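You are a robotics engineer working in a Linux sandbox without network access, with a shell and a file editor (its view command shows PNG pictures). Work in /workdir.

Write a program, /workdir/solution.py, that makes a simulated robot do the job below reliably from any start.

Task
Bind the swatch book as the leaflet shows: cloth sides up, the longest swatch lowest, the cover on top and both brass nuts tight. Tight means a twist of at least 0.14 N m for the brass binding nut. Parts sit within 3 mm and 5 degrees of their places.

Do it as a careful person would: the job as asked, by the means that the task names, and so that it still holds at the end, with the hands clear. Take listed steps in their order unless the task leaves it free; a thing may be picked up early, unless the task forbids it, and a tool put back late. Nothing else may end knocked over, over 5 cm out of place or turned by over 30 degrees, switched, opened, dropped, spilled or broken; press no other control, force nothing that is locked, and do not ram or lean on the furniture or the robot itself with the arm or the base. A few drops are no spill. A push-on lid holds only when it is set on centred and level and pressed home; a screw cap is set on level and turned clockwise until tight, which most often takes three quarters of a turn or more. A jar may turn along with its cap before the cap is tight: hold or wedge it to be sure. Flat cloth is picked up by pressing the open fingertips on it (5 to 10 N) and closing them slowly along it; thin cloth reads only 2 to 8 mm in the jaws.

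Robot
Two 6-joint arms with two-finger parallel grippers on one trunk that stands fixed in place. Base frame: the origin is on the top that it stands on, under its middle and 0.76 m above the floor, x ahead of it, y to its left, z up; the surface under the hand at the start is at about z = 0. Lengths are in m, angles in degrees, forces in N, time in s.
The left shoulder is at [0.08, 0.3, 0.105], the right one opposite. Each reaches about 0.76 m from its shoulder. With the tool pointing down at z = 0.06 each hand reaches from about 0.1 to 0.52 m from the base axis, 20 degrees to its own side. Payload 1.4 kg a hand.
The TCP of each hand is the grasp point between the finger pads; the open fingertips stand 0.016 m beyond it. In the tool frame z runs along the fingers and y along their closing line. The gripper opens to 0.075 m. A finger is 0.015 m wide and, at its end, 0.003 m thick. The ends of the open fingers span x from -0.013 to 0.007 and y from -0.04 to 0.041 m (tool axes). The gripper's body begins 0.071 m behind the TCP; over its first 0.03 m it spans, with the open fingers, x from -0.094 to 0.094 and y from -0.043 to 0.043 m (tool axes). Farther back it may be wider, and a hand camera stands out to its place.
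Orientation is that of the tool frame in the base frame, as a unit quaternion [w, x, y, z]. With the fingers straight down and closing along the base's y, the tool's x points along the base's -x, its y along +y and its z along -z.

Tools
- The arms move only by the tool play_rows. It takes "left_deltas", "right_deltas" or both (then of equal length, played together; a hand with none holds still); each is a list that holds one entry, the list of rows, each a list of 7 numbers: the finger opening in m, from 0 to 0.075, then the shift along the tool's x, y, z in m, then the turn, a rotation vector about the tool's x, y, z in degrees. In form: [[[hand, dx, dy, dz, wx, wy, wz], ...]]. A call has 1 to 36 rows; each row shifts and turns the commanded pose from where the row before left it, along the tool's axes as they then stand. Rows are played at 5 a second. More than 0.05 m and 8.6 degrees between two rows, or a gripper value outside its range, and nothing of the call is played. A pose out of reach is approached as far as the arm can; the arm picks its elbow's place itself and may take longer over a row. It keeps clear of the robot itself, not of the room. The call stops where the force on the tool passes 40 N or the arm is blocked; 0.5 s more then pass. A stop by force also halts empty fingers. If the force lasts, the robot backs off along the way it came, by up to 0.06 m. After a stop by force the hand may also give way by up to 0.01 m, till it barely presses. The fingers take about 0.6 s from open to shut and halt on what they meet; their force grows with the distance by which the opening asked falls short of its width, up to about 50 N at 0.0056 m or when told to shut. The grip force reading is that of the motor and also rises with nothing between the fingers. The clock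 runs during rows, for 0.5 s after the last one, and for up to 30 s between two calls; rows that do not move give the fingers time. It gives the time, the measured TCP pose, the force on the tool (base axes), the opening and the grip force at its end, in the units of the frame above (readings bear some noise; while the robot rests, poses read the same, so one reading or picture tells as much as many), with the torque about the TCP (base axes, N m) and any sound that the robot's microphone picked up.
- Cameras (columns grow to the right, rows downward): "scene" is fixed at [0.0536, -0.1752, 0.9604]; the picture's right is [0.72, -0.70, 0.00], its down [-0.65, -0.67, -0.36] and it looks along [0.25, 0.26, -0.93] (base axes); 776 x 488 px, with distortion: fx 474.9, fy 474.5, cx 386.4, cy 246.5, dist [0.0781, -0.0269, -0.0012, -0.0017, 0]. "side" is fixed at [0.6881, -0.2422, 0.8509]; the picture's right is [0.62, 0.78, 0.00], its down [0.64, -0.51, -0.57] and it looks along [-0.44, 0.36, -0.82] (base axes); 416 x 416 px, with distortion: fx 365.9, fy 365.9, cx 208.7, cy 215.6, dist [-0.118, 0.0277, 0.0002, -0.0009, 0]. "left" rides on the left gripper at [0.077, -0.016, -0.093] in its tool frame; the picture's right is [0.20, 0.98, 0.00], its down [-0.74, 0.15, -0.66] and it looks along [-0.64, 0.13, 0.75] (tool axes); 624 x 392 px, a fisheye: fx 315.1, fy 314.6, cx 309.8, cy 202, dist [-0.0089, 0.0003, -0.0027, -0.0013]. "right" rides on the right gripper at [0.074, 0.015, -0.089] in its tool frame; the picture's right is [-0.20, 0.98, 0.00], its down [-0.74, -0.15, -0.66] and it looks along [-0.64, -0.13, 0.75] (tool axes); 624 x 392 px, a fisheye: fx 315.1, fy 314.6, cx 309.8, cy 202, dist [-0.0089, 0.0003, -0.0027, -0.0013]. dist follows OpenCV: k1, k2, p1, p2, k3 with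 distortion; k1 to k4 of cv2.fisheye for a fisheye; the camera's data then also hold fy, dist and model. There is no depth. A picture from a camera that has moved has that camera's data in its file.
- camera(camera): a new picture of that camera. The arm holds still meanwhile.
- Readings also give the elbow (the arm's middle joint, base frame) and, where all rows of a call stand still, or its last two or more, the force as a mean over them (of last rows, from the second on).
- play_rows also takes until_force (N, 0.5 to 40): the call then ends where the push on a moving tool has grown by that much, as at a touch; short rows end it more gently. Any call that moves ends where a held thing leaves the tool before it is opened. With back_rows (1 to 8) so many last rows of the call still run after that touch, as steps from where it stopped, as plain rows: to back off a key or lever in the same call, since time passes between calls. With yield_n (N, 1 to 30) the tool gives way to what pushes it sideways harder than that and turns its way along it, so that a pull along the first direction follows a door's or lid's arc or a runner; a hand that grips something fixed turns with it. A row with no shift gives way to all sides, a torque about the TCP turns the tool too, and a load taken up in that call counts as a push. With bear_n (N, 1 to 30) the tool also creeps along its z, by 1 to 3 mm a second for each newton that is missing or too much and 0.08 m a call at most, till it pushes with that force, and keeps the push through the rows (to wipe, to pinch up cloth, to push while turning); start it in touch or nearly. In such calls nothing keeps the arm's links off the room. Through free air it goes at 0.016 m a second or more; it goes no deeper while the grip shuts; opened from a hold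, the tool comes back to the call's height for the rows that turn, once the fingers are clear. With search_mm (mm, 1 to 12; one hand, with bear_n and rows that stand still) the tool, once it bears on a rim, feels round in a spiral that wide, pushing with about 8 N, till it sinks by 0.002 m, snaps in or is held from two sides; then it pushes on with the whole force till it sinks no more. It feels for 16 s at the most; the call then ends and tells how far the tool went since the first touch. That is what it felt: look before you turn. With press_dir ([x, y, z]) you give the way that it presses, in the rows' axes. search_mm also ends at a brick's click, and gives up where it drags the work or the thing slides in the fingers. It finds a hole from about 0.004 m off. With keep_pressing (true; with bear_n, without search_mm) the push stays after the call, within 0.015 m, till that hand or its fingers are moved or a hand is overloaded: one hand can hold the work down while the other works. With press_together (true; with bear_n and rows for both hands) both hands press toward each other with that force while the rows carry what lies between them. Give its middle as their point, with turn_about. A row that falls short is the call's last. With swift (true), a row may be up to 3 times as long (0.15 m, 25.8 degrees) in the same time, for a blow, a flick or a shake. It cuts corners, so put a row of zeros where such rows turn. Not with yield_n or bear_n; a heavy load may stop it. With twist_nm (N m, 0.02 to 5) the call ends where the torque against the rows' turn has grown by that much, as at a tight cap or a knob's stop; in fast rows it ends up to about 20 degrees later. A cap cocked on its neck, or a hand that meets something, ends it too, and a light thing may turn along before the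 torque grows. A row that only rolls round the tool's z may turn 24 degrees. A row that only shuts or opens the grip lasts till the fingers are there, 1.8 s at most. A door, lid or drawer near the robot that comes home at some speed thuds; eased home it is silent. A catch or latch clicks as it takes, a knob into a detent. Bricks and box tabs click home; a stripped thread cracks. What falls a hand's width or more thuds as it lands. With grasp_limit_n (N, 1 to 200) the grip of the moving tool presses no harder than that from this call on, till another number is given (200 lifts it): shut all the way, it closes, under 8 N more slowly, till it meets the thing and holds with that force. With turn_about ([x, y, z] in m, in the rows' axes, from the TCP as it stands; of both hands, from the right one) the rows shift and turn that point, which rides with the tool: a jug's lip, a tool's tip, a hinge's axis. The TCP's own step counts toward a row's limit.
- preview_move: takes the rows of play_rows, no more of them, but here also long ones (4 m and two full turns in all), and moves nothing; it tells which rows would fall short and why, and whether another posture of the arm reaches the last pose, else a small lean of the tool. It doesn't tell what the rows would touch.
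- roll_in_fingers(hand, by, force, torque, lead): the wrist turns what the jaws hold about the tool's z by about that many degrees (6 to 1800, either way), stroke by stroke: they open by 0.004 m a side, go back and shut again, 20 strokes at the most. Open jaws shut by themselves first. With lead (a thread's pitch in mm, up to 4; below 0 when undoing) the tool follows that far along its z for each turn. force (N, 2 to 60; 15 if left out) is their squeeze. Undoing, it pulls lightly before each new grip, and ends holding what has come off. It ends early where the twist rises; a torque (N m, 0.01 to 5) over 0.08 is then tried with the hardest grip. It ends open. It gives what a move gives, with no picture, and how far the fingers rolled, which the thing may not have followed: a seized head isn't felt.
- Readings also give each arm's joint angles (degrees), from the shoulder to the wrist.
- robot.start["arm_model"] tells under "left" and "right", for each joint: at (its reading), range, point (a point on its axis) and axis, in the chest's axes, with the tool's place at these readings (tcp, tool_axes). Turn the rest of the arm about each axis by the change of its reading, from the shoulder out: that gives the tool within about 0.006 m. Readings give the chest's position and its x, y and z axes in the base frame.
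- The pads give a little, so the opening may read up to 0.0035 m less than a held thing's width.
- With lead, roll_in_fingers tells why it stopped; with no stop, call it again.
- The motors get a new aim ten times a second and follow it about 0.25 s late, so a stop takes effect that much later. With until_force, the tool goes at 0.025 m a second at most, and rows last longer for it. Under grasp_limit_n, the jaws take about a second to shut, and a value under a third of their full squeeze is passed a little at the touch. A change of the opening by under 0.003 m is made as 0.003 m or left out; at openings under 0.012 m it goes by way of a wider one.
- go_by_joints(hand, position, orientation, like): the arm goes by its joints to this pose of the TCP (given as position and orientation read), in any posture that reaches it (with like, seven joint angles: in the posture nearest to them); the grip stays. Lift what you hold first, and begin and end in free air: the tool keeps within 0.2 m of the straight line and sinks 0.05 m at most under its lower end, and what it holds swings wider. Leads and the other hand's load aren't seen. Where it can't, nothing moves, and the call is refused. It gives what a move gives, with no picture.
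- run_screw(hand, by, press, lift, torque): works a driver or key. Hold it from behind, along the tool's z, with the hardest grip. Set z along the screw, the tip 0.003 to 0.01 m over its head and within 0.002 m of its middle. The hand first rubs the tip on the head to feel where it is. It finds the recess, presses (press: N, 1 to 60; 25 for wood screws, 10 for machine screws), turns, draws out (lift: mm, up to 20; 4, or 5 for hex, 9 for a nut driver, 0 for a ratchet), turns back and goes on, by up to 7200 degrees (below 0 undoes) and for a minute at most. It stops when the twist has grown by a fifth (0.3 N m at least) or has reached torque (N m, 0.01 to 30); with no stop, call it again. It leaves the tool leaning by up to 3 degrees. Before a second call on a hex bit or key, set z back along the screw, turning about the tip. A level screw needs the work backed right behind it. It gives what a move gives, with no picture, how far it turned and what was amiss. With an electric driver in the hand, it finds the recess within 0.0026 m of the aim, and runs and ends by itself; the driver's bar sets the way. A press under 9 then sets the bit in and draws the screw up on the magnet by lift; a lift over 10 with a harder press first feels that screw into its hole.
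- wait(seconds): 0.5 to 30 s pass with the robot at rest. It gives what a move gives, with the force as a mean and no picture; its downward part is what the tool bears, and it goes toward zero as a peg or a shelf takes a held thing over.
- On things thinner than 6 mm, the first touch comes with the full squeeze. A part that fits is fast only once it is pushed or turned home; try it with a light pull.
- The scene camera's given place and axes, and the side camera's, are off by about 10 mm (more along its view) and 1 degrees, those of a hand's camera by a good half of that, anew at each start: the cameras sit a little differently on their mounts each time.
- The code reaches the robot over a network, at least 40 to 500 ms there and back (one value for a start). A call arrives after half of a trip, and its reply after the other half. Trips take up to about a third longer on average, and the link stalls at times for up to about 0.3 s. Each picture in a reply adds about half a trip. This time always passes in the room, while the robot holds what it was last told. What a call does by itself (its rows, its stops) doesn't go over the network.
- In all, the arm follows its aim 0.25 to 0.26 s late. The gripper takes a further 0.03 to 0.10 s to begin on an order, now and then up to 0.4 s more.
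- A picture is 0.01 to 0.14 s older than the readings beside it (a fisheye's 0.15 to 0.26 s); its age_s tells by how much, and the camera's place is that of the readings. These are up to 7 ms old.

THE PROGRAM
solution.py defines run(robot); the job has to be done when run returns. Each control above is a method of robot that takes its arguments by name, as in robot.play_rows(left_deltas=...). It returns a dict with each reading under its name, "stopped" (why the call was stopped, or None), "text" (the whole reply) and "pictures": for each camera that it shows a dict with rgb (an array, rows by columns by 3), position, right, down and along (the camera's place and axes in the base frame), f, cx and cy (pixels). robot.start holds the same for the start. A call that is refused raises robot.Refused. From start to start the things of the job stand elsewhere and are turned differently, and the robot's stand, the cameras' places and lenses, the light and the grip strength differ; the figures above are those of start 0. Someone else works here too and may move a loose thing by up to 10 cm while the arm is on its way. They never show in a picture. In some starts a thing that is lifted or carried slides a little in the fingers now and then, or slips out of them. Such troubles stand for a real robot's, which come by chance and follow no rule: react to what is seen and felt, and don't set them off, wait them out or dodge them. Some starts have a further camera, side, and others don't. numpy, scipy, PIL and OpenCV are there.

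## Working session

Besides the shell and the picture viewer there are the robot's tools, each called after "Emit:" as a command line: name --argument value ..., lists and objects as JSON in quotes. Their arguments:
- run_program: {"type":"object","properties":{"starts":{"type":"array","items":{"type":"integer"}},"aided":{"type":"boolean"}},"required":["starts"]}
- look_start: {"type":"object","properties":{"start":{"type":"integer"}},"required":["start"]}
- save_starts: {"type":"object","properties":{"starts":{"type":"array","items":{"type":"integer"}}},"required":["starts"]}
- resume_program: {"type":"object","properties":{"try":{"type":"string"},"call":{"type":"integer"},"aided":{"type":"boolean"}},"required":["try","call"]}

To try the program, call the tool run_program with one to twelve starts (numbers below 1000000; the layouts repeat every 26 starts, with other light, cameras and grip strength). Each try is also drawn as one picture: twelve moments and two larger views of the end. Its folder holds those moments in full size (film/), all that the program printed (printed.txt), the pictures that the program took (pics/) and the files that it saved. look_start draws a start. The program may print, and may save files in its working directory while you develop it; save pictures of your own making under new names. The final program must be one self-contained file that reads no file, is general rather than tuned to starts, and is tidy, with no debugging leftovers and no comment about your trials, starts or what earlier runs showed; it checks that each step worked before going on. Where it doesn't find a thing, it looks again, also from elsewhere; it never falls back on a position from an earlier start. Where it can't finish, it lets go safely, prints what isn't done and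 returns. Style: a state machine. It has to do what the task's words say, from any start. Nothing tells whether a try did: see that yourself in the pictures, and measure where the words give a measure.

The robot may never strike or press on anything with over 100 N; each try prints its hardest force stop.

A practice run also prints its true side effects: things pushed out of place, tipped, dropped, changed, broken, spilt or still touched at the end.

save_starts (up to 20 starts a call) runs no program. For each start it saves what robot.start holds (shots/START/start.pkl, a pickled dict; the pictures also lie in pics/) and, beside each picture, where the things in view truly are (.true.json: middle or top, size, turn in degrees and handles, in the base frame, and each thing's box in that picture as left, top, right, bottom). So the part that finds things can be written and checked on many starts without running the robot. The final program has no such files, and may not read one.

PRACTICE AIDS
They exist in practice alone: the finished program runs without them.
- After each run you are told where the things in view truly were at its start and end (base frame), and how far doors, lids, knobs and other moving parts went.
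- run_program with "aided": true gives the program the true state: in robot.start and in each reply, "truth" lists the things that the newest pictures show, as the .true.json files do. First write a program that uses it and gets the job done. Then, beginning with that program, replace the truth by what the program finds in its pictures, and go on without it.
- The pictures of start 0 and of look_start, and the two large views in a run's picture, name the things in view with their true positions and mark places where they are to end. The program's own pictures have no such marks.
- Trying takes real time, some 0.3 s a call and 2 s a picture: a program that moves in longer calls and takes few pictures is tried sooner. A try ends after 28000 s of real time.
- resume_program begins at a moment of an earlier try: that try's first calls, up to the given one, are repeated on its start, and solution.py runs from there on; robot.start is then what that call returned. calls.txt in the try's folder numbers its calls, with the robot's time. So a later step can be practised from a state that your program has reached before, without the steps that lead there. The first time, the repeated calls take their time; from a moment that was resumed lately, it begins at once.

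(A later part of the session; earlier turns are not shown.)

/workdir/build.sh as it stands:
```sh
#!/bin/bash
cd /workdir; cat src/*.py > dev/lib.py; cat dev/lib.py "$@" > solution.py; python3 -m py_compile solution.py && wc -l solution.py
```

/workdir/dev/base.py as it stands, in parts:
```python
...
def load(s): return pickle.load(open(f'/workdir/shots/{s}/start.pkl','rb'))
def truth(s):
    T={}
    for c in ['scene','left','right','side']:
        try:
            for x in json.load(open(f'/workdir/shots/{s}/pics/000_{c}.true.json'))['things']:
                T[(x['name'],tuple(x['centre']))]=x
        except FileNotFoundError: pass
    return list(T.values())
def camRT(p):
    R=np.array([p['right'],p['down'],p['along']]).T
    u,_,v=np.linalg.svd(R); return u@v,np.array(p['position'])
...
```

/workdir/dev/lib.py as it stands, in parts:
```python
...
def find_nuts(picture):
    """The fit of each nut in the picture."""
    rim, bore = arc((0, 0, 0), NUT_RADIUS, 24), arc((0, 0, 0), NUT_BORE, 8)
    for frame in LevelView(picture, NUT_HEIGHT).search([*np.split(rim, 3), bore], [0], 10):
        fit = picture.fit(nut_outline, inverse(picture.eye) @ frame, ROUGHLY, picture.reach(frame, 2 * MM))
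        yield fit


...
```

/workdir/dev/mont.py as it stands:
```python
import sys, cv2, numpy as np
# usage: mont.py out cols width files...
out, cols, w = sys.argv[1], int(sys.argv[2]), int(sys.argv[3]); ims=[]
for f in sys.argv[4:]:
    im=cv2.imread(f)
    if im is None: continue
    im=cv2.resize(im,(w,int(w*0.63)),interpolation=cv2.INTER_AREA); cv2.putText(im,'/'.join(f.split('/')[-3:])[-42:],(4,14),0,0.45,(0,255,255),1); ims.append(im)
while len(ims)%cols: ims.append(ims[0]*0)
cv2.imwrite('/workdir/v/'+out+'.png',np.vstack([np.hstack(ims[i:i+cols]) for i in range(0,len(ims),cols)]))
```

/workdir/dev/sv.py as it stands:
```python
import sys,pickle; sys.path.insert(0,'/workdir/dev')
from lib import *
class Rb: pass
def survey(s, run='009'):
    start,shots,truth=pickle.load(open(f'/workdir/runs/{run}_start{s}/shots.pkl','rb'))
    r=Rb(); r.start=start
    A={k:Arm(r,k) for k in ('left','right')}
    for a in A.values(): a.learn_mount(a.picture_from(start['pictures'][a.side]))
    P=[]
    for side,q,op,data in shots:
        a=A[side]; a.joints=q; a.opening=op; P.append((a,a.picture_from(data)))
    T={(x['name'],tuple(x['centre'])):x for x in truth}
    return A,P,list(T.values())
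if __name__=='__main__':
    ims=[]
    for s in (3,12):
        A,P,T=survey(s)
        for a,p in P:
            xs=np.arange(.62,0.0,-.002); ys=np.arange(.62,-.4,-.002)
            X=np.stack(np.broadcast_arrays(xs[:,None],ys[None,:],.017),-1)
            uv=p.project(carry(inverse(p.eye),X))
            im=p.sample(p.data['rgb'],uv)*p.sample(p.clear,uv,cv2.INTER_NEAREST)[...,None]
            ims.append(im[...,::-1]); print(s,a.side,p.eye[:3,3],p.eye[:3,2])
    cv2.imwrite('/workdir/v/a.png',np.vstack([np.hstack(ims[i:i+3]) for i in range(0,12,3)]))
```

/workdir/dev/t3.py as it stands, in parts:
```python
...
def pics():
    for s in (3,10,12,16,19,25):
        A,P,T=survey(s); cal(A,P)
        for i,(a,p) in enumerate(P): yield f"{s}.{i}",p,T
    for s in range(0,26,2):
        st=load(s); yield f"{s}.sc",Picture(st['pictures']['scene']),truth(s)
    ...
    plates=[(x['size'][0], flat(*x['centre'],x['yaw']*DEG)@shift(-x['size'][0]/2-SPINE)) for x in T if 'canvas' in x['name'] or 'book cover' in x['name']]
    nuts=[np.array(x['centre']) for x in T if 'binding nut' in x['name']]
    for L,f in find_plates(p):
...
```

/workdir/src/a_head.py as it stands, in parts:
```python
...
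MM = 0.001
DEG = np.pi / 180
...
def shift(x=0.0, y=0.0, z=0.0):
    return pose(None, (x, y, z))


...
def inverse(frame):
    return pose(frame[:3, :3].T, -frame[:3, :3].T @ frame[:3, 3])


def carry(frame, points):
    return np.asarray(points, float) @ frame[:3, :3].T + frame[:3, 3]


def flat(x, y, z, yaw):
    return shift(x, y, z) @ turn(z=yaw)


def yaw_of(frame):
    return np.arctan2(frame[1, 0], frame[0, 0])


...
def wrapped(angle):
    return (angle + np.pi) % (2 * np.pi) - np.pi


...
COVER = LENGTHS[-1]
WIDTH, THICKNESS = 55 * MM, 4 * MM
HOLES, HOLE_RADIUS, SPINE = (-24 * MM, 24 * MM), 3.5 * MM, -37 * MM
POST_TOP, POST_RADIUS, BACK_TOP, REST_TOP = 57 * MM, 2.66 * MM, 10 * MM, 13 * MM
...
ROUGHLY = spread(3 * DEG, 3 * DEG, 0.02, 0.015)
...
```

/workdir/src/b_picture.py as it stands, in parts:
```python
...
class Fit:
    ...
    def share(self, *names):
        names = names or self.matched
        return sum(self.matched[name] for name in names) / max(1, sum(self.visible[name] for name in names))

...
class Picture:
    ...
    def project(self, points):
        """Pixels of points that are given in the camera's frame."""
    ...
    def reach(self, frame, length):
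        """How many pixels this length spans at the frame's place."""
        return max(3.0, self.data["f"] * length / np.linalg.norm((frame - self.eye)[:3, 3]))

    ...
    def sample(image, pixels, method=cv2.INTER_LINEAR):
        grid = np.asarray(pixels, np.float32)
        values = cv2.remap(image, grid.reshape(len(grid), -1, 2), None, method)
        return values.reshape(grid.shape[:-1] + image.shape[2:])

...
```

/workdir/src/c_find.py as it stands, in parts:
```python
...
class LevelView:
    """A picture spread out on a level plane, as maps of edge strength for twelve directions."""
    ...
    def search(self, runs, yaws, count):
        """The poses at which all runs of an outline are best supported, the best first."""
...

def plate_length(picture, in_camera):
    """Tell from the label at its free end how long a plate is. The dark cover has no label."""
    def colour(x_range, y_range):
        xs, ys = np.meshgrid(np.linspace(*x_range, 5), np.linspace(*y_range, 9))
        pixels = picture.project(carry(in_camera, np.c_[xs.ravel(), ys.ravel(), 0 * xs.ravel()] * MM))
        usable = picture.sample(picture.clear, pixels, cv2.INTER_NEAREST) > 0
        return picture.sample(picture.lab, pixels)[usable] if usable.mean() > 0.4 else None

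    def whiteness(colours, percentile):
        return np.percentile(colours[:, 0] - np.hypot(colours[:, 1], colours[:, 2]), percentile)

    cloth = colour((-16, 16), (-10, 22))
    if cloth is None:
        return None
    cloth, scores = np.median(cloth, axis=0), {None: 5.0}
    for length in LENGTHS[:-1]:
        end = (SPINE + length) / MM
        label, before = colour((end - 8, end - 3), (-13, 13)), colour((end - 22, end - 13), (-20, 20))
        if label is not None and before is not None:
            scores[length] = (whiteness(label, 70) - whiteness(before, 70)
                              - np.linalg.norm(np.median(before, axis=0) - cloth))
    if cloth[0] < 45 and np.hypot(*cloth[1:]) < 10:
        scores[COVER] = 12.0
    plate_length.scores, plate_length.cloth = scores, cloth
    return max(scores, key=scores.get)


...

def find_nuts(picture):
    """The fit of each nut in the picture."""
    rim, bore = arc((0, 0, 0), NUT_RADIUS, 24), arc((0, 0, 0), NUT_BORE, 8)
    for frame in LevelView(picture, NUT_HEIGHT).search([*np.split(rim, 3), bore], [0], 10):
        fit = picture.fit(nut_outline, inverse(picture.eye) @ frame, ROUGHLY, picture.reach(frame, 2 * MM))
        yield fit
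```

View /workdir/v/a.png

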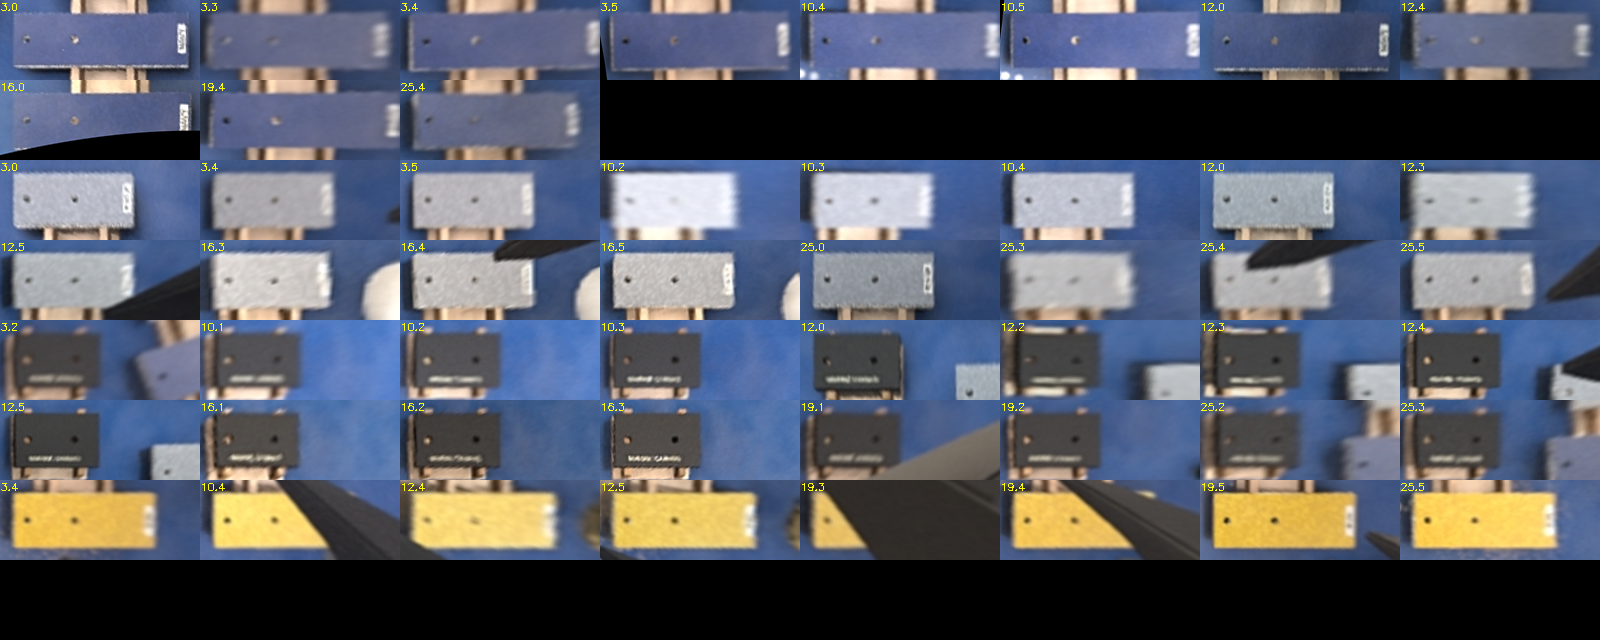

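```bash
cd /workdir && python3 - <<'EOF'
s=open('src/c_find.py').read()
a=s.index("def plate_length"); b=s.index("def find_nuts")
s=s[:a]+'''class Face:
    """The top face of a thing, straightened out of a picture at one sample a millimetre."""

    def __init__(self, picture, in_camera, x_range, y_range):
        self.x, self.y = np.meshgrid(np.arange(*x_range), np.arange(*y_range))
        pixels = picture.project(carry(in_camera, np.stack([self.x, self.y, 0 * self.x], -1) * MM))
        self.lab = cv2.GaussianBlur(picture.sample(picture.lab, pixels), (0, 0), 0.8)
        self.usable = picture.sample(picture.clear, pixels, cv2.INTER_NEAREST) > 0

    def colour(self, region):
        return np.median(self.lab[region], axis=0)

    def difference(self, colour):
        return np.linalg.norm(self.lab - colour, axis=2)

    def hole_contrast(self, x, radius):
        distance = np.hypot(self.x - x, self.y)
        ring = (distance > radius + 2.5) & (distance < radius + 5.5)
        difference = self.difference(self.colour(ring))
        return difference[distance < 0.7 * radius].max() / (np.percentile(difference[ring], 75) + 0.5)

    def cloth_end(self, lanes):
        """Where, beyond the holes, the cloth's colour stops in these lanes; NaN where that is hidden."""
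        lanes = lanes[:, 0]
        usable = self.usable[lanes].mean(0) > 0.3
        colours = (self.lab * self.usable[..., None])[lanes].sum(0) / (self.usable[lanes].sum(0)[:, None] + 1e-6)
        change = np.linalg.norm(colours[8:] - colours[:-8], axis=1)
        for index in np.flatnonzero(self.x[0, 4:-5] > 40):
            if not usable[index + 8]:
                break
            if change[index] > 9:
                steps = np.linalg.norm(np.diff(colours[index + 3:index + 13], axis=0), axis=1)
                return (self.x[0, index + 3 + steps.argmax()] + 0.5) * MM
        return np.nan


def find_plates(picture):
    """Each plate in the picture, as its length (NaN where its end is hidden) and its fit."""
    hole_end = partial(plate_outline, COVER, with_end=False)
    runs = [run[::2] for run in hole_end(None).values()]
    for frame in LevelView(picture, 0.012).search(runs, np.arange(0, 360, 3) * DEG, 16):
        fit = picture.fit(hole_end, inverse(picture.eye) @ frame, ROUGHLY, picture.reach(frame, 3 * MM))
        face = Face(picture, fit.in_camera, (-45, 165), (-26, 27))
        cloth = (np.abs(face.x) < 33) & (face.y > -12) & (face.y < 23)
        mottle = np.percentile(face.difference(face.colour(cloth))[cloth], 80)
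        holes = [face.hole_contrast(x / MM, HOLE_RADIUS / MM) for x in HOLES]
        beside = face.cloth_end((np.abs(face.y) > 18) & (np.abs(face.y) < 24))
        label = face.cloth_end(np.abs(face.y) < 13) + LABEL
        yield np.fmin(beside, label) - SPINE, fit, mottle, holes, (beside - SPINE, label - SPINE), face.colour(cloth)


'''+s[b:]
open('src/c_find.py','w').write(s)
s=open('src/a_head.py').read()
s=s.replace("WIDTH, THICKNESS = 55 * MM, 4 * MM\n","WIDTH, THICKNESS, LABEL = 55 * MM, 4 * MM, 9.5 * MM\n")
open('src/a_head.py','w').write(s)
EOF
./build.sh; cd dev; cat > t5.py <<'EOF'
from sv import *
np.set_printoptions(precision=0, suppress=True, linewidth=200)
rows=[]
for name,p,T in pickle.load(open('/tmp/pics.pkl','rb')):
    if 'sc' in name: continue
    plates=[(x['size'][0], flat(*x['centre'],x['yaw']*DEG)@shift(-x['size'][0]/2-SPINE)) for x in T if 'canvas' in x['name'] or 'book cover' in x['name']]
    for L,f,m,h,e,col in find_plates(p):
        c=p.eye@f.in_camera
        n,F=min(plates,key=lambda e:np.linalg.norm((e[1]-c)[:2,3])); d=(c-F)[:2,3]*1e3; dy=np.degrees(wrapped(yaw_of(c)-yaw_of(F)))
        rows.append((name,bool(np.hypot(*d)<30 and abs(dy)<10),round(n*1e3),L*1e3,f,c,d,m,h,np.array(e)*1e3,col,np.linalg.norm(f.in_camera[:3,3])))
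pickle.dump(rows,open('/tmp/rows.pkl','wb'))
EOF
python3 t5.py; cat > t5b.py <<'EOF'
from sv import *
np.set_printoptions(precision=0, suppress=True, linewidth=200)
rows=pickle.load(open('/tmp/rows.pkl','rb'))
sh=lambda f:' '.join(f"{f.matched[k]}/{f.visible[k]}" for k in f.matched)
def ok(r): f=r[4]; return min(f.share('near'),f.share('far'),f.share('spine'))>.6 and r[7]<12 and min(r[8])>1.6
for r in rows:
    f=r[4]
    if r[1] and (ok(r) and not abs(r[2]-r[3])<6 or not ok(r) and f.share()>.8) or not r[1] and ok(r):
        print(r[0],r[1],ok(r),r[2],f"{r[3]:.0f}",sh(f),r[5][:3,3]*1e3,r[6],f"m{r[7]:.1f} h{r[8][0]:.1f} {r[8][1]:.1f}",r[9],f"{r[11]:.2f}")
for s in (3,10,12,16,19,25):
    print(s,{L:[ (int(r[3]) if r[3]==r[3] else 0) for r in rows if r[0].startswith(f'{s}.') and r[1] and ok(r) and r[2]==L] for L in (175,164,153,142,131,120,109,98,87)})
EOF
python3 t5b.py
```

```text
705 solution.py
3.2 True False 120 116 18/18 25/25 25/25 6/20 14/20 [446. -34.  21.] [ 2. 19.] m2.1 h1.0 2.4 [116.  nan] 0.62
3.2 True True 175 nan 18/18 17/17 25/25 5/20 12/20 [361. -25.  18.] [ 4. 12.] m3.5 h1.7 2.6 [nan nan] 0.59
3.2 True False 98 99 0/0 17/17 24/24 4/4 9/20 [324. 430.  13.] [-2.  4.] m5.6 h0.3 18.8 [100.  99.] 0.34
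3.3 False True 87 87 18/18 25/25 25/25 4/20 11/20 [278. 223.  27.] [-116.  129.] m4.9 h4.6 6.4 [174.  87.] 0.32
3.3 True True 109 102 16/18 25/25 25/25 6/20 18/20 [283. -70.  21.] [ 6. 10.] m1.7 h3.7 4.5 [105. 102.] 0.52
3.4 True True 175 184 17/18 24/25 25/25 13/20 20/20 [365. -35.  13.] [8. 2.] m3.2 h8.3 6.6 [188. 184.] 0.42
10.3 False True 87 98 18/18 23/25 25/25 6/20 13/20 [265. 223.  28.] [-138.   33.] m7.2 h4.8 4.8 [173.  98.] 0.31
10.4 True True 142 nan 18/18 25/25 19/19 14/20 20/20 [ 87. -90.  27.] [-7.  6.] m3.6 h14.8 12.9 [nan nan] 0.43
10.4 True True 175 183 15/18 20/25 25/25 12/20 15/20 [245. -37.  15.] [-10.  -0.] m3.7 h10.0 6.1 [184. 183.] 0.39
12.0 True False 175 176 9/18 25/25 24/25 20/20 18/20 [ 340. -160.   10.] [-2. -4.] m3.4 h7.8 11.2 [ nan 176.] 0.37
12.2 True True 131 nan 18/18 25/25 24/25 4/20 9/20 [235. 318.  14.] [-16.  -3.] m3.1 h16.8 16.3 [nan nan] 0.34
12.3 False True 131 115 18/18 6/8 25/25 8/20 13/20 [258. 120.  25.] [   7. -201.] m11.2 h6.0 5.2 [170. 115.] 0.37
12.3 False True 120 124 18/18 25/25 25/25 11/20 20/20 [ 417. -202.   19.] [-14. -46.] m3.3 h1.6 4.6 [124. 134.] 0.66
12.5 True False 109 108 9/18 25/25 25/25 12/20 20/20 [ 245. -218.   18.] [-26.  -3.] m3.9 h9.5 8.5 [109. 108.] 0.45
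12.5 False True 120 117 18/18 24/24 25/25 10/20 17/20 [ 399. -156.   22.] [-32.  -0.] m2.2 h9.7 12.0 [120. 117.] 0.46
16.1 False True 87 86 18/18 23/25 22/23 17/20 19/20 [400. 185.  23.] [-17.  26.] m1.5 h8.7 9.1 [86. 95.] 0.55
16.2 True False 98 97 0/0 18/18 20/20 0/0 10/20 [344. 448.  13.] [-19.  10.] m49.9 h0.0 23.4 [98. 97.] 0.35
16.3 False True 87 98 18/18 25/25 23/25 5/20 10/20 [264. 229.  30.] [-153.   70.] m6.9 h5.2 4.6 [173.  98.] 0.32
16.3 True False 109 108 3/12 0/0 25/25 20/20 20/20 [226. -92.  13.] [-2.  1.] m2.3 h13.1 8.1 [109. 108.] 0.55
16.4 True True 175 182 18/18 24/25 21/25 9/20 10/20 [310. -57.  19.] [-5. 13.] m3.9 h6.0 5.2 [186. 182.] 0.43
16.4 True False 142 142 17/18 19/19 25/25 10/20 0/0 [140. -63.  20.] [-5.  5.] m77.6 h20.2 0.3 [142.  nan] 0.42
16.5 True True 175 182 18/18 24/25 23/25 9/20 11/20 [310. -60.  17.] [-5. 10.] m4.2 h10.2 10.2 [182. 182.] 0.38
19.2 True False 98 97 0/0 21/21 20/20 0/0 11/20 [376. 434.  11.] [  5. -11.] m13.2 h0.6 19.5 [98. 97.] 0.36
19.2 True False 164 162 0/0 23/23 17/18 0/0 9/20 [203. 411.  18.] [ 2. -1.] m37.5 h0.4 29.9 [162. 162.] 0.33
19.2 True False 131 131 0/0 20/20 17/17 0/0 20/20 [288. 422.  13.] [ 2. -6.] m62.7 h0.0 12.8 [132. 131.] 0.33
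19.3 False True 87 87 18/18 25/25 25/25 5/20 12/20 [273. 213.  28.] [-117.   30.] m6.0 h5.0 7.1 [173.  87.] 0.33
19.3 True False 142 nan 18/18 13/13 1/2 20/20 0/0 [102. -97.  19.] [-20.   7.] m72.2 h6.0 0.7 [nan nan] 0.56
19.4 True True 142 nan 18/18 25/25 15/15 18/20 20/20 [ 107. -103.   23.] [-15.   1.] m3.2 h14.0 12.9 [nan nan] 0.45
19.4 True True 175 182 14/18 25/25 24/25 15/20 20/20 [271. -68.  17.] [-14. -14.] m3.3 h10.2 7.2 [184. 182.] 0.42
25.1 True False 164 nan 18/18 23/23 10/10 12/20 4/5 [192. 285.  20.] [-2.  4.] m21.2 h24.6 0.9 [nan nan] 0.43
25.2 True True 164 nan 16/18 25/25 23/25 10/20 12/20 [192. 281.  15.] [-2.  0.] m2.5 h21.5 22.4 [nan nan] 0.37
25.2 True False 131 134 14/18 21/21 25/25 11/20 0/0 [277. 294.  13.] [-1. -1.] m4.4 h13.1 1.4 [134. 134.] 0.37
25.4 False True 87 174 18/18 25/25 25/25 6/20 10/20 [273.  71.  28.] [-120.   99.] m8.5 h5.1 6.1 [174. 183.] 0.33
25.4 True False 142 136 5/14 3/4 25/25 20/20 20/20 [ 189. -181.   19.] [-1.  3.] m3.2 h7.8 7.0 [136. 137.] 0.50
3 {175: [173, 0, 184, 178], 164: [164], 153: [153, 153], 142: [139, 143], 131: [133], 120: [118, 115, 117, 118], 109: [102, 106, 109], 98: [98], 87: [84, 91]}
10 {175: [183, 180], 164: [164], 153: [151, 153], 142: [0, 141], 131: [132, 133], 120: [115, 120, 117, 117, 119], 109: [106, 109], 98: [98, 98], 87: [83, 84, 86]}
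12 {175: [170, 178], 164: [163, 165], 153: [150, 152], 142: [136, 138], 131: [0], 120: [118, 116], 109: [104, 106], 98: [97, 98], 87: [88, 85, 84, 85, 85]}
16 {175: [174, 175, 182, 182], 164: [163], 153: [154], 142: [142], 131: [132], 120: [115, 114, 117, 121], 109: [107, 106], 98: [99], 87: [84, 85]}
19 {175: [182, 170], 164: [164], 153: [151], 142: [0, 141], 131: [131], 120: [119, 117, 117, 118], 109: [106, 108], 98: [98], 87: [85, 85, 85]}
25 {175: [175], 164: [0], 153: [148, 152], 142: [139], 131: [], 120: [118, 115, 115], 109: [106], 98: [96, 98], 87: [89, 85, 84, 85, 86]}
```

```bash
cd /workdir/dev; cat > t6.py <<'EOF'
from sv import *
np.set_printoptions(precision=0, suppress=True, linewidth=200)
sh=lambda f:' '.join(f"{f.matched[k]}/{f.visible[k]}" for k in f.matched)
ims=[]
for name,p,T in pickle.load(open('/tmp/pics.pkl','rb')):
    nuts=[np.array(x['centre']) for x in T if 'binding nut' in x['name']]
    for rank,f in enumerate(find_nuts(p)):
        c=p.eye@f.in_camera; d=min((np.linalg.norm(c[:2,3]-n[:2]) for n in nuts),default=1)
        face=Face(p,f.in_camera,(-20,21),(-20,21)); r=np.hypot(face.x,face.y); top=(r>4.5)&(r<9); col=face.colour(top)
        diff=face.difference(col); out=np.percentile(diff[(r>13)&(r<16)],25); m=np.percentile(diff[top],75); h=face.hole_contrast(0,2.9)
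        if d<.035 or f.share('rim')>.75 and out>1.5*m and h>1.3 and c[0,3]<.57:
            print(name,rank,d<.035,sh(f),c[:3,3]*1e3,f"d{d*1e3:.0f}",col,f"m{m:.1f} out{out:.1f} h{h:.1f} {np.linalg.norm(f.in_camera[:3,3]):.2f}")
            uv=p.project(carry(f.in_camera,np.stack([face.x,face.y,0*face.x],-1)*MM)); im=cv2.resize(p.sample(p.data['rgb'],uv,cv2.INTER_CUBIC)[...,::-1],(100,100)); cv2.putText(im,f"{name} {rank} {'T' if d<.035 else 'F'}",(0,10),0,.35,(0,255,255)); ims.append(im)
while len(ims)%14: ims.append(ims[0]*0)
cv2.imwrite('/workdir/v/a.png',np.vstack([np.hstack(ims[i:i+14]) for i in range(0,len(ims),14)]))
EOF
python3 t6.py > /tmp/o.txt; grep -v sc /tmp/o.txt | cut -c1-110
```

```text
3.1 0 True 48/48 12/20 5/10 [386. 196.   9.] d6 [43.  6. 29.] m7.5 out41.1 h1.4 0.54
3.1 1 True 48/48 13/20 8/10 [471. 291.  15.] d13 [46.  6. 32.] m7.6 out43.8 h1.4 0.52
3.2 0 True 48/48 20/20 6/10 [384. 199.  14.] d8 [56.  7. 40.] m7.7 out59.1 h2.5 0.44
3.2 1 True 48/48 20/20 5/10 [471. 289.  16.] d11 [53.  8. 39.] m6.1 out59.2 h3.5 0.43
3.3 0 True 48/48 13/20 6/10 [382. 200.  18.] d9 [50.  8. 40.] m5.8 out60.7 h5.8 0.36
3.3 1 True 48/48 12/20 7/10 [470. 288.  17.] d10 [53.  9. 42.] m5.3 out62.2 h6.6 0.38
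10.1 0 True 48/48 10/20 7/10 [471. 206.  10.] d14 [61.  6. 36.] m10.2 out52.8 h1.5 0.56
10.1 1 True 48/48 6/20 8/10 [344.  64.   8.] d9 [60.  4. 32.] m10.3 out45.8 h1.4 0.61
10.2 0 True 48/48 18/20 8/10 [471. 204.  11.] d13 [58.  6. 39.] m9.3 out58.5 h2.4 0.47
10.2 1 True 48/48 12/20 8/10 [344.  58.   5.] d8 [60.  5. 38.] m9.1 out52.4 h1.8 0.53
10.3 0 True 48/48 20/20 7/10 [471. 204.   9.] d12 [58.  7. 43.] m6.7 out64.9 h4.6 0.41
10.3 1 True 48/48 20/20 7/10 [343.  61.   9.] d9 [57.  6. 40.] m7.3 out58.8 h3.9 0.43
10.4 0 True 48/48 11/20 6/10 [342.  63.   9.] d10 [49.  8. 40.] m4.9 out59.8 h10.4 0.36
12.1 0 True 48/48 14/20 7/10 [402. 169.   5.] d19 [41.  5. 30.] m7.2 out41.2 h1.8 0.55
12.2 0 True 48/48 20/20 8/10 [402. 169.   8.] d19 [46.  5. 35.] m6.7 out49.2 h3.1 0.47
12.3 0 True 48/48 17/20 8/10 [401. 169.  11.] d20 [47.  6. 39.] m5.1 out56.5 h7.2 0.40
12.4 0 True 48/48 20/20 9/10 [148.   8.  19.] d21 [97. -7. 22.] m8.0 out58.0 h8.2 0.37
12.4 4 True 33/33 18/20 3/5 [402. 168.   9.] d19 [53.  7. 45.] m5.0 out68.8 h13.5 0.38
12.5 0 True 48/48 20/20 10/10 [148.   6.  18.] d22 [99. -1.  1.] m2.7 out31.5 h32.7 0.32
16.1 0 True 48/48 20/20 8/10 [331. 340.  13.] d19 [60.  9. 47.] m5.4 out63.8 h9.5 0.43
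16.1 1 True 48/48 20/20 7/10 [463. 315.  14.] d26 [59.  8. 43.] m7.9 out57.8 h3.5 0.51
16.2 0 True 46/48 20/20 9/10 [329. 340.  16.] d21 [55.  8. 47.] m4.4 out63.7 h15.5 0.36
16.2 1 True 48/48 20/20 10/10 [465. 311.  12.] d23 [47.  9. 39.] m5.1 out55.5 h7.9 0.43
16.3 0 True 48/48 20/20 6/10 [463. 311.  14.] d25 [62. 10. 51.] m5.2 out72.1 h14.9 0.39
19.0 0 False 48/48 10/20 5/10 [439. 134.   4.] d54 [56.  4. 27.] m8.8 out41.5 h1.5 0.58
19.0 9 False 37/48 4/20 2/10 [505. 197.  12.] d41 [45.  1. -0.] m6.0 out11.2 h1.6 0.66
19.1 0 True 48/48 9/20 6/10 [461. 157.  13.] d25 [46.  7. 31.] m8.0 out41.1 h1.6 0.60
19.2 0 True 48/48 14/20 6/10 [315.   9.  10.] d22 [58.  7. 39.] m8.5 out49.7 h1.9 0.57
19.2 1 True 48/48 15/20 6/10 [473. 145.  10.] d20 [51.  8. 36.] m8.5 out49.5 h1.4 0.52
19.3 0 True 48/48 19/20 6/10 [476. 143.  16.] d19 [50.  9. 38.] m7.1 out54.8 h3.3 0.44
19.3 1 True 47/48 20/20 8/10 [321.   7.  14.] d18 [54.  8. 40.] m8.3 out55.3 h2.2 0.47
19.4 0 True 48/48 18/20 4/10 [326.  -2.  14.] d20 [57.  9. 45.] m5.6 out64.8 h7.3 0.40
19.4 1 True 48/48 17/20 4/10 [484. 134.  12.] d26 [59.  9. 46.] m5.6 out65.2 h7.5 0.43
19.5 0 True 48/48 11/20 6/10 [326.  -1.  19.] d20 [51. 10. 45.] m4.2 out64.2 h14.9 0.35
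25.0 5 False 37/48 11/20 2/10 [524.  19.  13.] d178 [35.  0. -3.] m4.8 out13.7 h2.2 0.57
25.1 0 True 48/48 13/20 7/10 [390. 159.   9.] d1 [49.  6. 33.] m8.0 out44.3 h1.8 0.57
25.2 0 True 48/48 20/20 7/10 [388. 162.  14.] d5 [52.  7. 38.] m8.1 out53.1 h3.0 0.47
25.2 1 True 48/48 19/20 7/10 [360.  82.   6.] d5 [57.  6. 39.] m8.3 out52.0 h2.2 0.52
25.3 0 True 48/48 20/20 7/10 [360.  83.   8.] d4 [55.  7. 42.] m6.5 out58.3 h5.1 0.43
25.3 1 True 48/48 16/20 6/10 [389. 158.  12.] d2 [52.  8. 42.] m5.8 out60.3 h6.7 0.40
25.3 6 False 42/48 1/20 3/10 [ 402. -228.   15.] d318 [41.  7. 16.] m5.9 out14.6 h1.5 0.68
25.4 0 True 48/48 10/20 5/10 [358.  87.  13.] d2 [52.  8. 43.] m4.1 out61.4 h13.9 0.37
```

View /workdir/v/a.png

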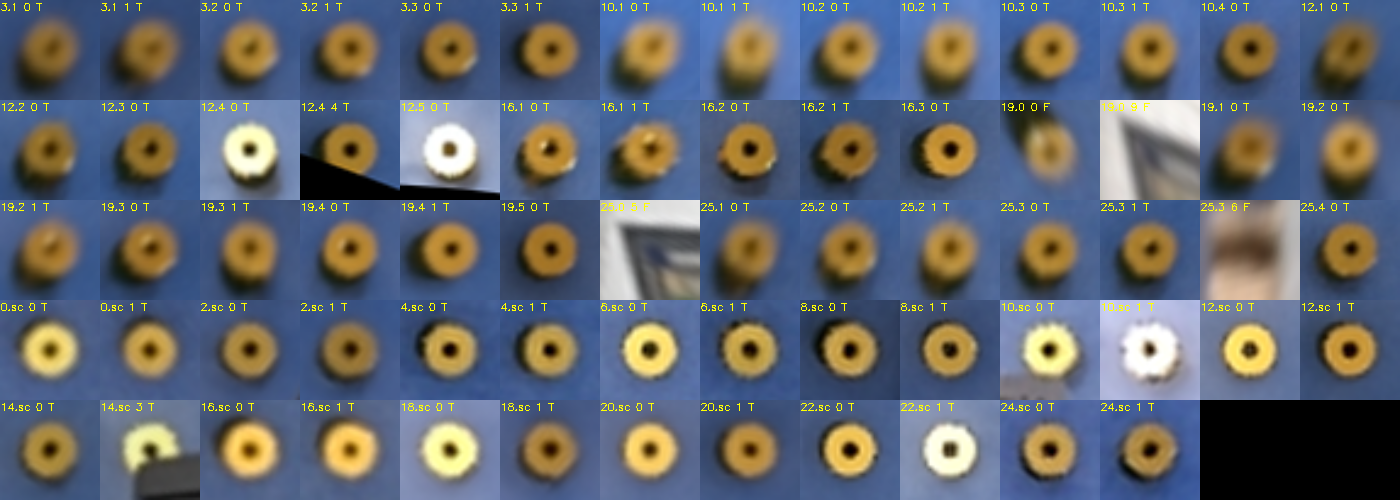

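```bash
cd /workdir/dev; python3 - <<'EOF'
from base import *
for s in range(26):
    T=truth(s); print(s,[x['centre'][:2] for x in T if 'binding nut' in x['name']],[x['centre'][:2] for x in T if 'book back' in x['name']],[x['centre'][:2] for x in T if 'book cover' in x['name']], end=' | ' if s%2==0 else '\n')
print(np.round(load(0)['arm_model']['left']['range']), load(0)['arm_model']['left']['axis'])
EOF
```

```text
0 [[0.37, 0.063], [0.2, 0.138]] [] [[0.443, 0.063]] | 1 [[0.17, 0.215], [0.361, 0.279]] [] [[0.437, 0.179]]
2 [[0.441, -0.012], [0.415, 0.205]] [] [[0.436, 0.123]] | 3 [[0.383, 0.191], [0.475, 0.279]] [] [[0.393, 0.087]]
4 [[0.379, 0.185], [0.473, -0.015]] [] [[0.439, 0.074]] | 5 [[0.198, 0.132], [0.395, 0.151]] [] [[0.412, 0.073]]
6 [[0.132, 0.077], [0.378, 0.181]] [] [[0.415, 0.027]] | 7 [[0.148, 0.183], [0.169, 0.059]] [] [[0.404, 0.22]]
8 [[0.503, 0.124], [0.171, 0.035]] [] [[0.396, 0.153]] | 9 [[0.538, 0.357], [0.382, 0.165]] [] [[0.416, 0.088]]
10 [[0.483, 0.199], [0.352, 0.061]] [] [[0.404, 0.183]] | 11 [[0.325, -0.014], [0.37, 0.196]] [] [[0.385, 0.109]]
12 [[0.419, 0.177], [0.169, 0.009]] [] [[0.422, -0.015]] | 13 [[0.274, -0.102], [0.137, 0.064]] [] [[0.417, 0.02]]
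14 [[0.362, 0.148], [0.167, 0.215]] [] [[0.443, 0.186]] | 15 [[0.204, 0.025], [0.386, 0.252]] [] [[0.396, 0.154]]
16 [[0.481, 0.295], [0.346, 0.328]] [] [[0.416, 0.153]] | 17 [[0.384, 0.08], [0.201, 0.026]] [] [[0.418, 0.155]]
18 [[0.184, 0.208], [0.483, -0.15]] [] [[0.427, 0.204]] | 19 [[0.486, 0.16], [0.337, 0.015]] [] [[0.389, 0.176]]
20 [[0.2, -0.019], [0.524, -0.084]] [] [[0.414, 0.024]] | 21 [[0.333, 0.194], [0.177, 0.007]] [] [[0.421, 0.043]]
22 [[0.131, -0.037], [0.401, 0.142]] [] [[0.433, 0.012]] | 23 [[0.435, 0.161], [0.164, 0.115]] [] [[0.394, 0.242]]
24 [[0.439, -0.056], [0.342, 0.007]] [] [[0.407, 0.207]] | 25 [[0.391, 0.158], [0.36, 0.087]] [[0.28, 0.01]] [[0.393, -0.035]]
[[-148.  173.]
 [ -88.  118.]
 [   0.    0.]
 [   2.  175.]
 [ -88.   88.]
 [   2.  178.]
 [-118.  118.]] [[0.0, 0.0, -1.0], [0.007, 1.0, 0.0], [0.0, 0.0, 0.0], [0.007, 1.0, 0.0], [0.007, 1.0, 0.0], [0.9998, -0.007, -0.0174], [0.0174, 0.0042, 0.9998]]
```

```bash
cd /workdir; python3 dev/mont.py a 2 776 shots/9/pics/000_scene.png shots/20/pics/000_scene.png shots/8/pics/000_scene.png shots/18/pics/000_scene.png
```

```text
(no output)
```

View /workdir/v/a.png

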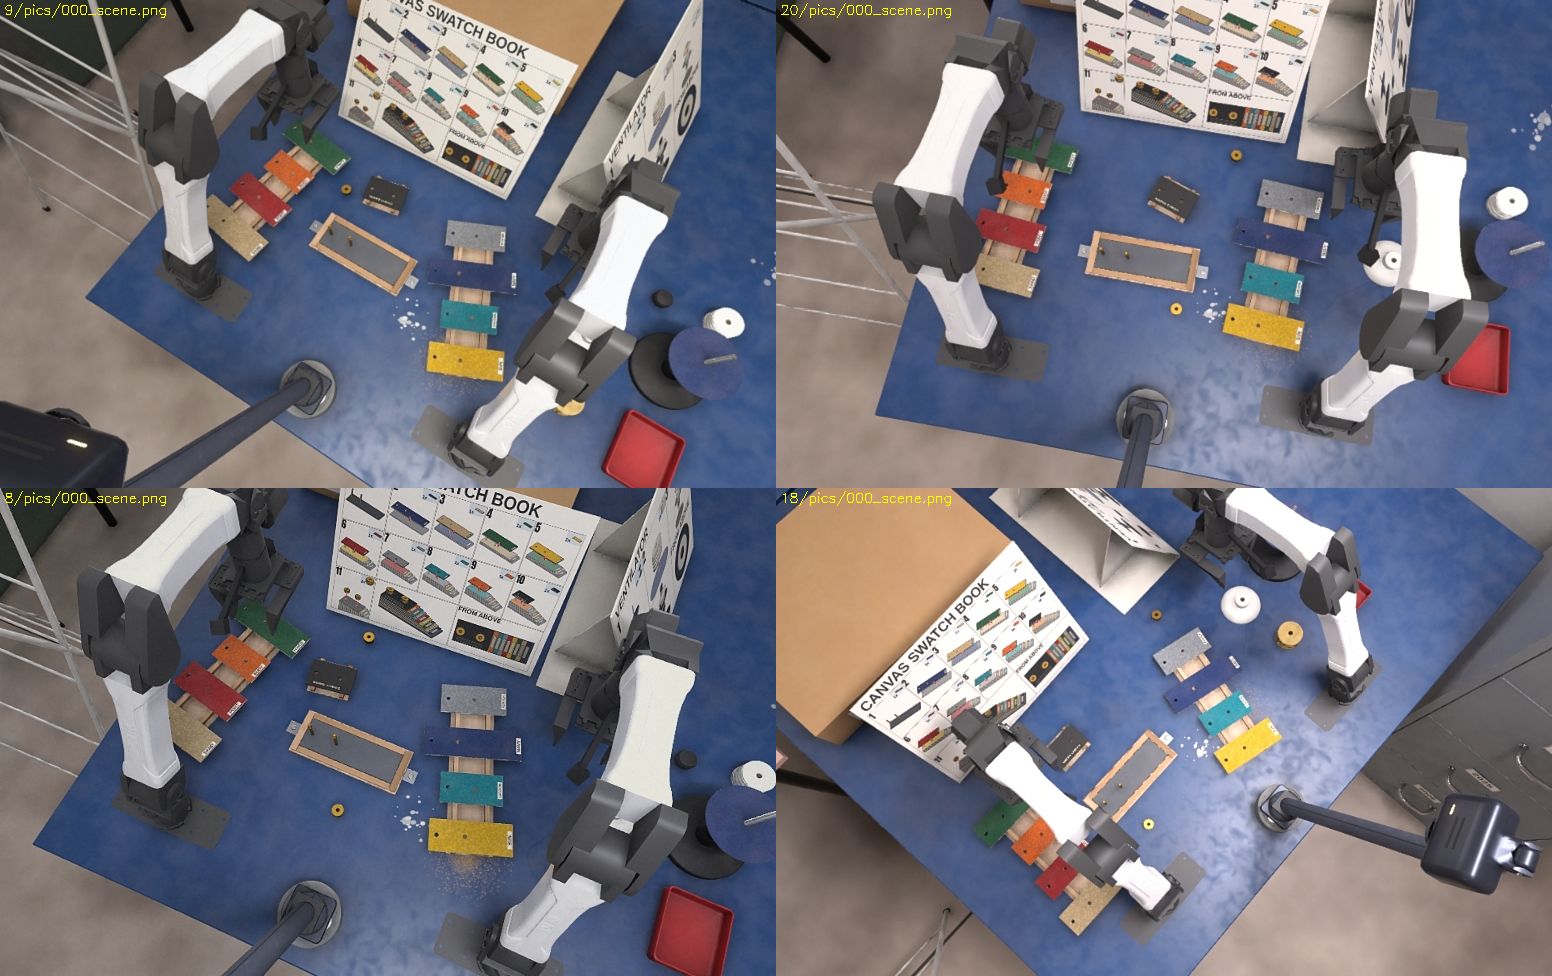

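```bash
cd /workdir/dev; python3 - <<'EOF'
from base import *
def ray(p,u):
    K=np.array([[p['f'],0,p['cx']],[0,p['fy'],p['cy']],[0,0,1]]); n=cv2.undistortPoints(np.array([[u]],float),K,np.array(p['dist']))[0,0]; R,t=camRT(p); return t,R@np.r_[n,1]
for s,bl,br,tr in ((9,(338,113),(510,198),(578,66)),(20,(1080-776,108),(1288-776,142),(1328-776,0)),(8,(327,607-488),(530,675-488),(600,518-488))):
    p=load(s)['pictures']['scene']; G=lambda u:(lambda t,d:t-d*t[2]/d[2])(*ray(p,u)); a,b=G(bl),G(br); e=(b-a)/np.linalg.norm(b-a)
    t,d=ray(p,tr); c=t+d*((b-t)@e)/(d@e); v=c-b; print(s,a.round(3),b.round(3),c.round(3),np.degrees(np.arctan2(np.hypot(*v[:2]),v[2])).round())
EOF
```

```text
9 [0.537 0.284 0.   ] [ 0.549 -0.144  0.   ] [-0.104 -0.161  1.124] 30.0
20 [0.576 0.227 0.   ] [ 0.577 -0.2    0.   ] [ 0.751 -0.199  0.194] 42.0
8 [0.528 0.239 0.   ] [ 0.545 -0.178  0.   ] [ 0.687 -0.172  0.264] 28.0
```

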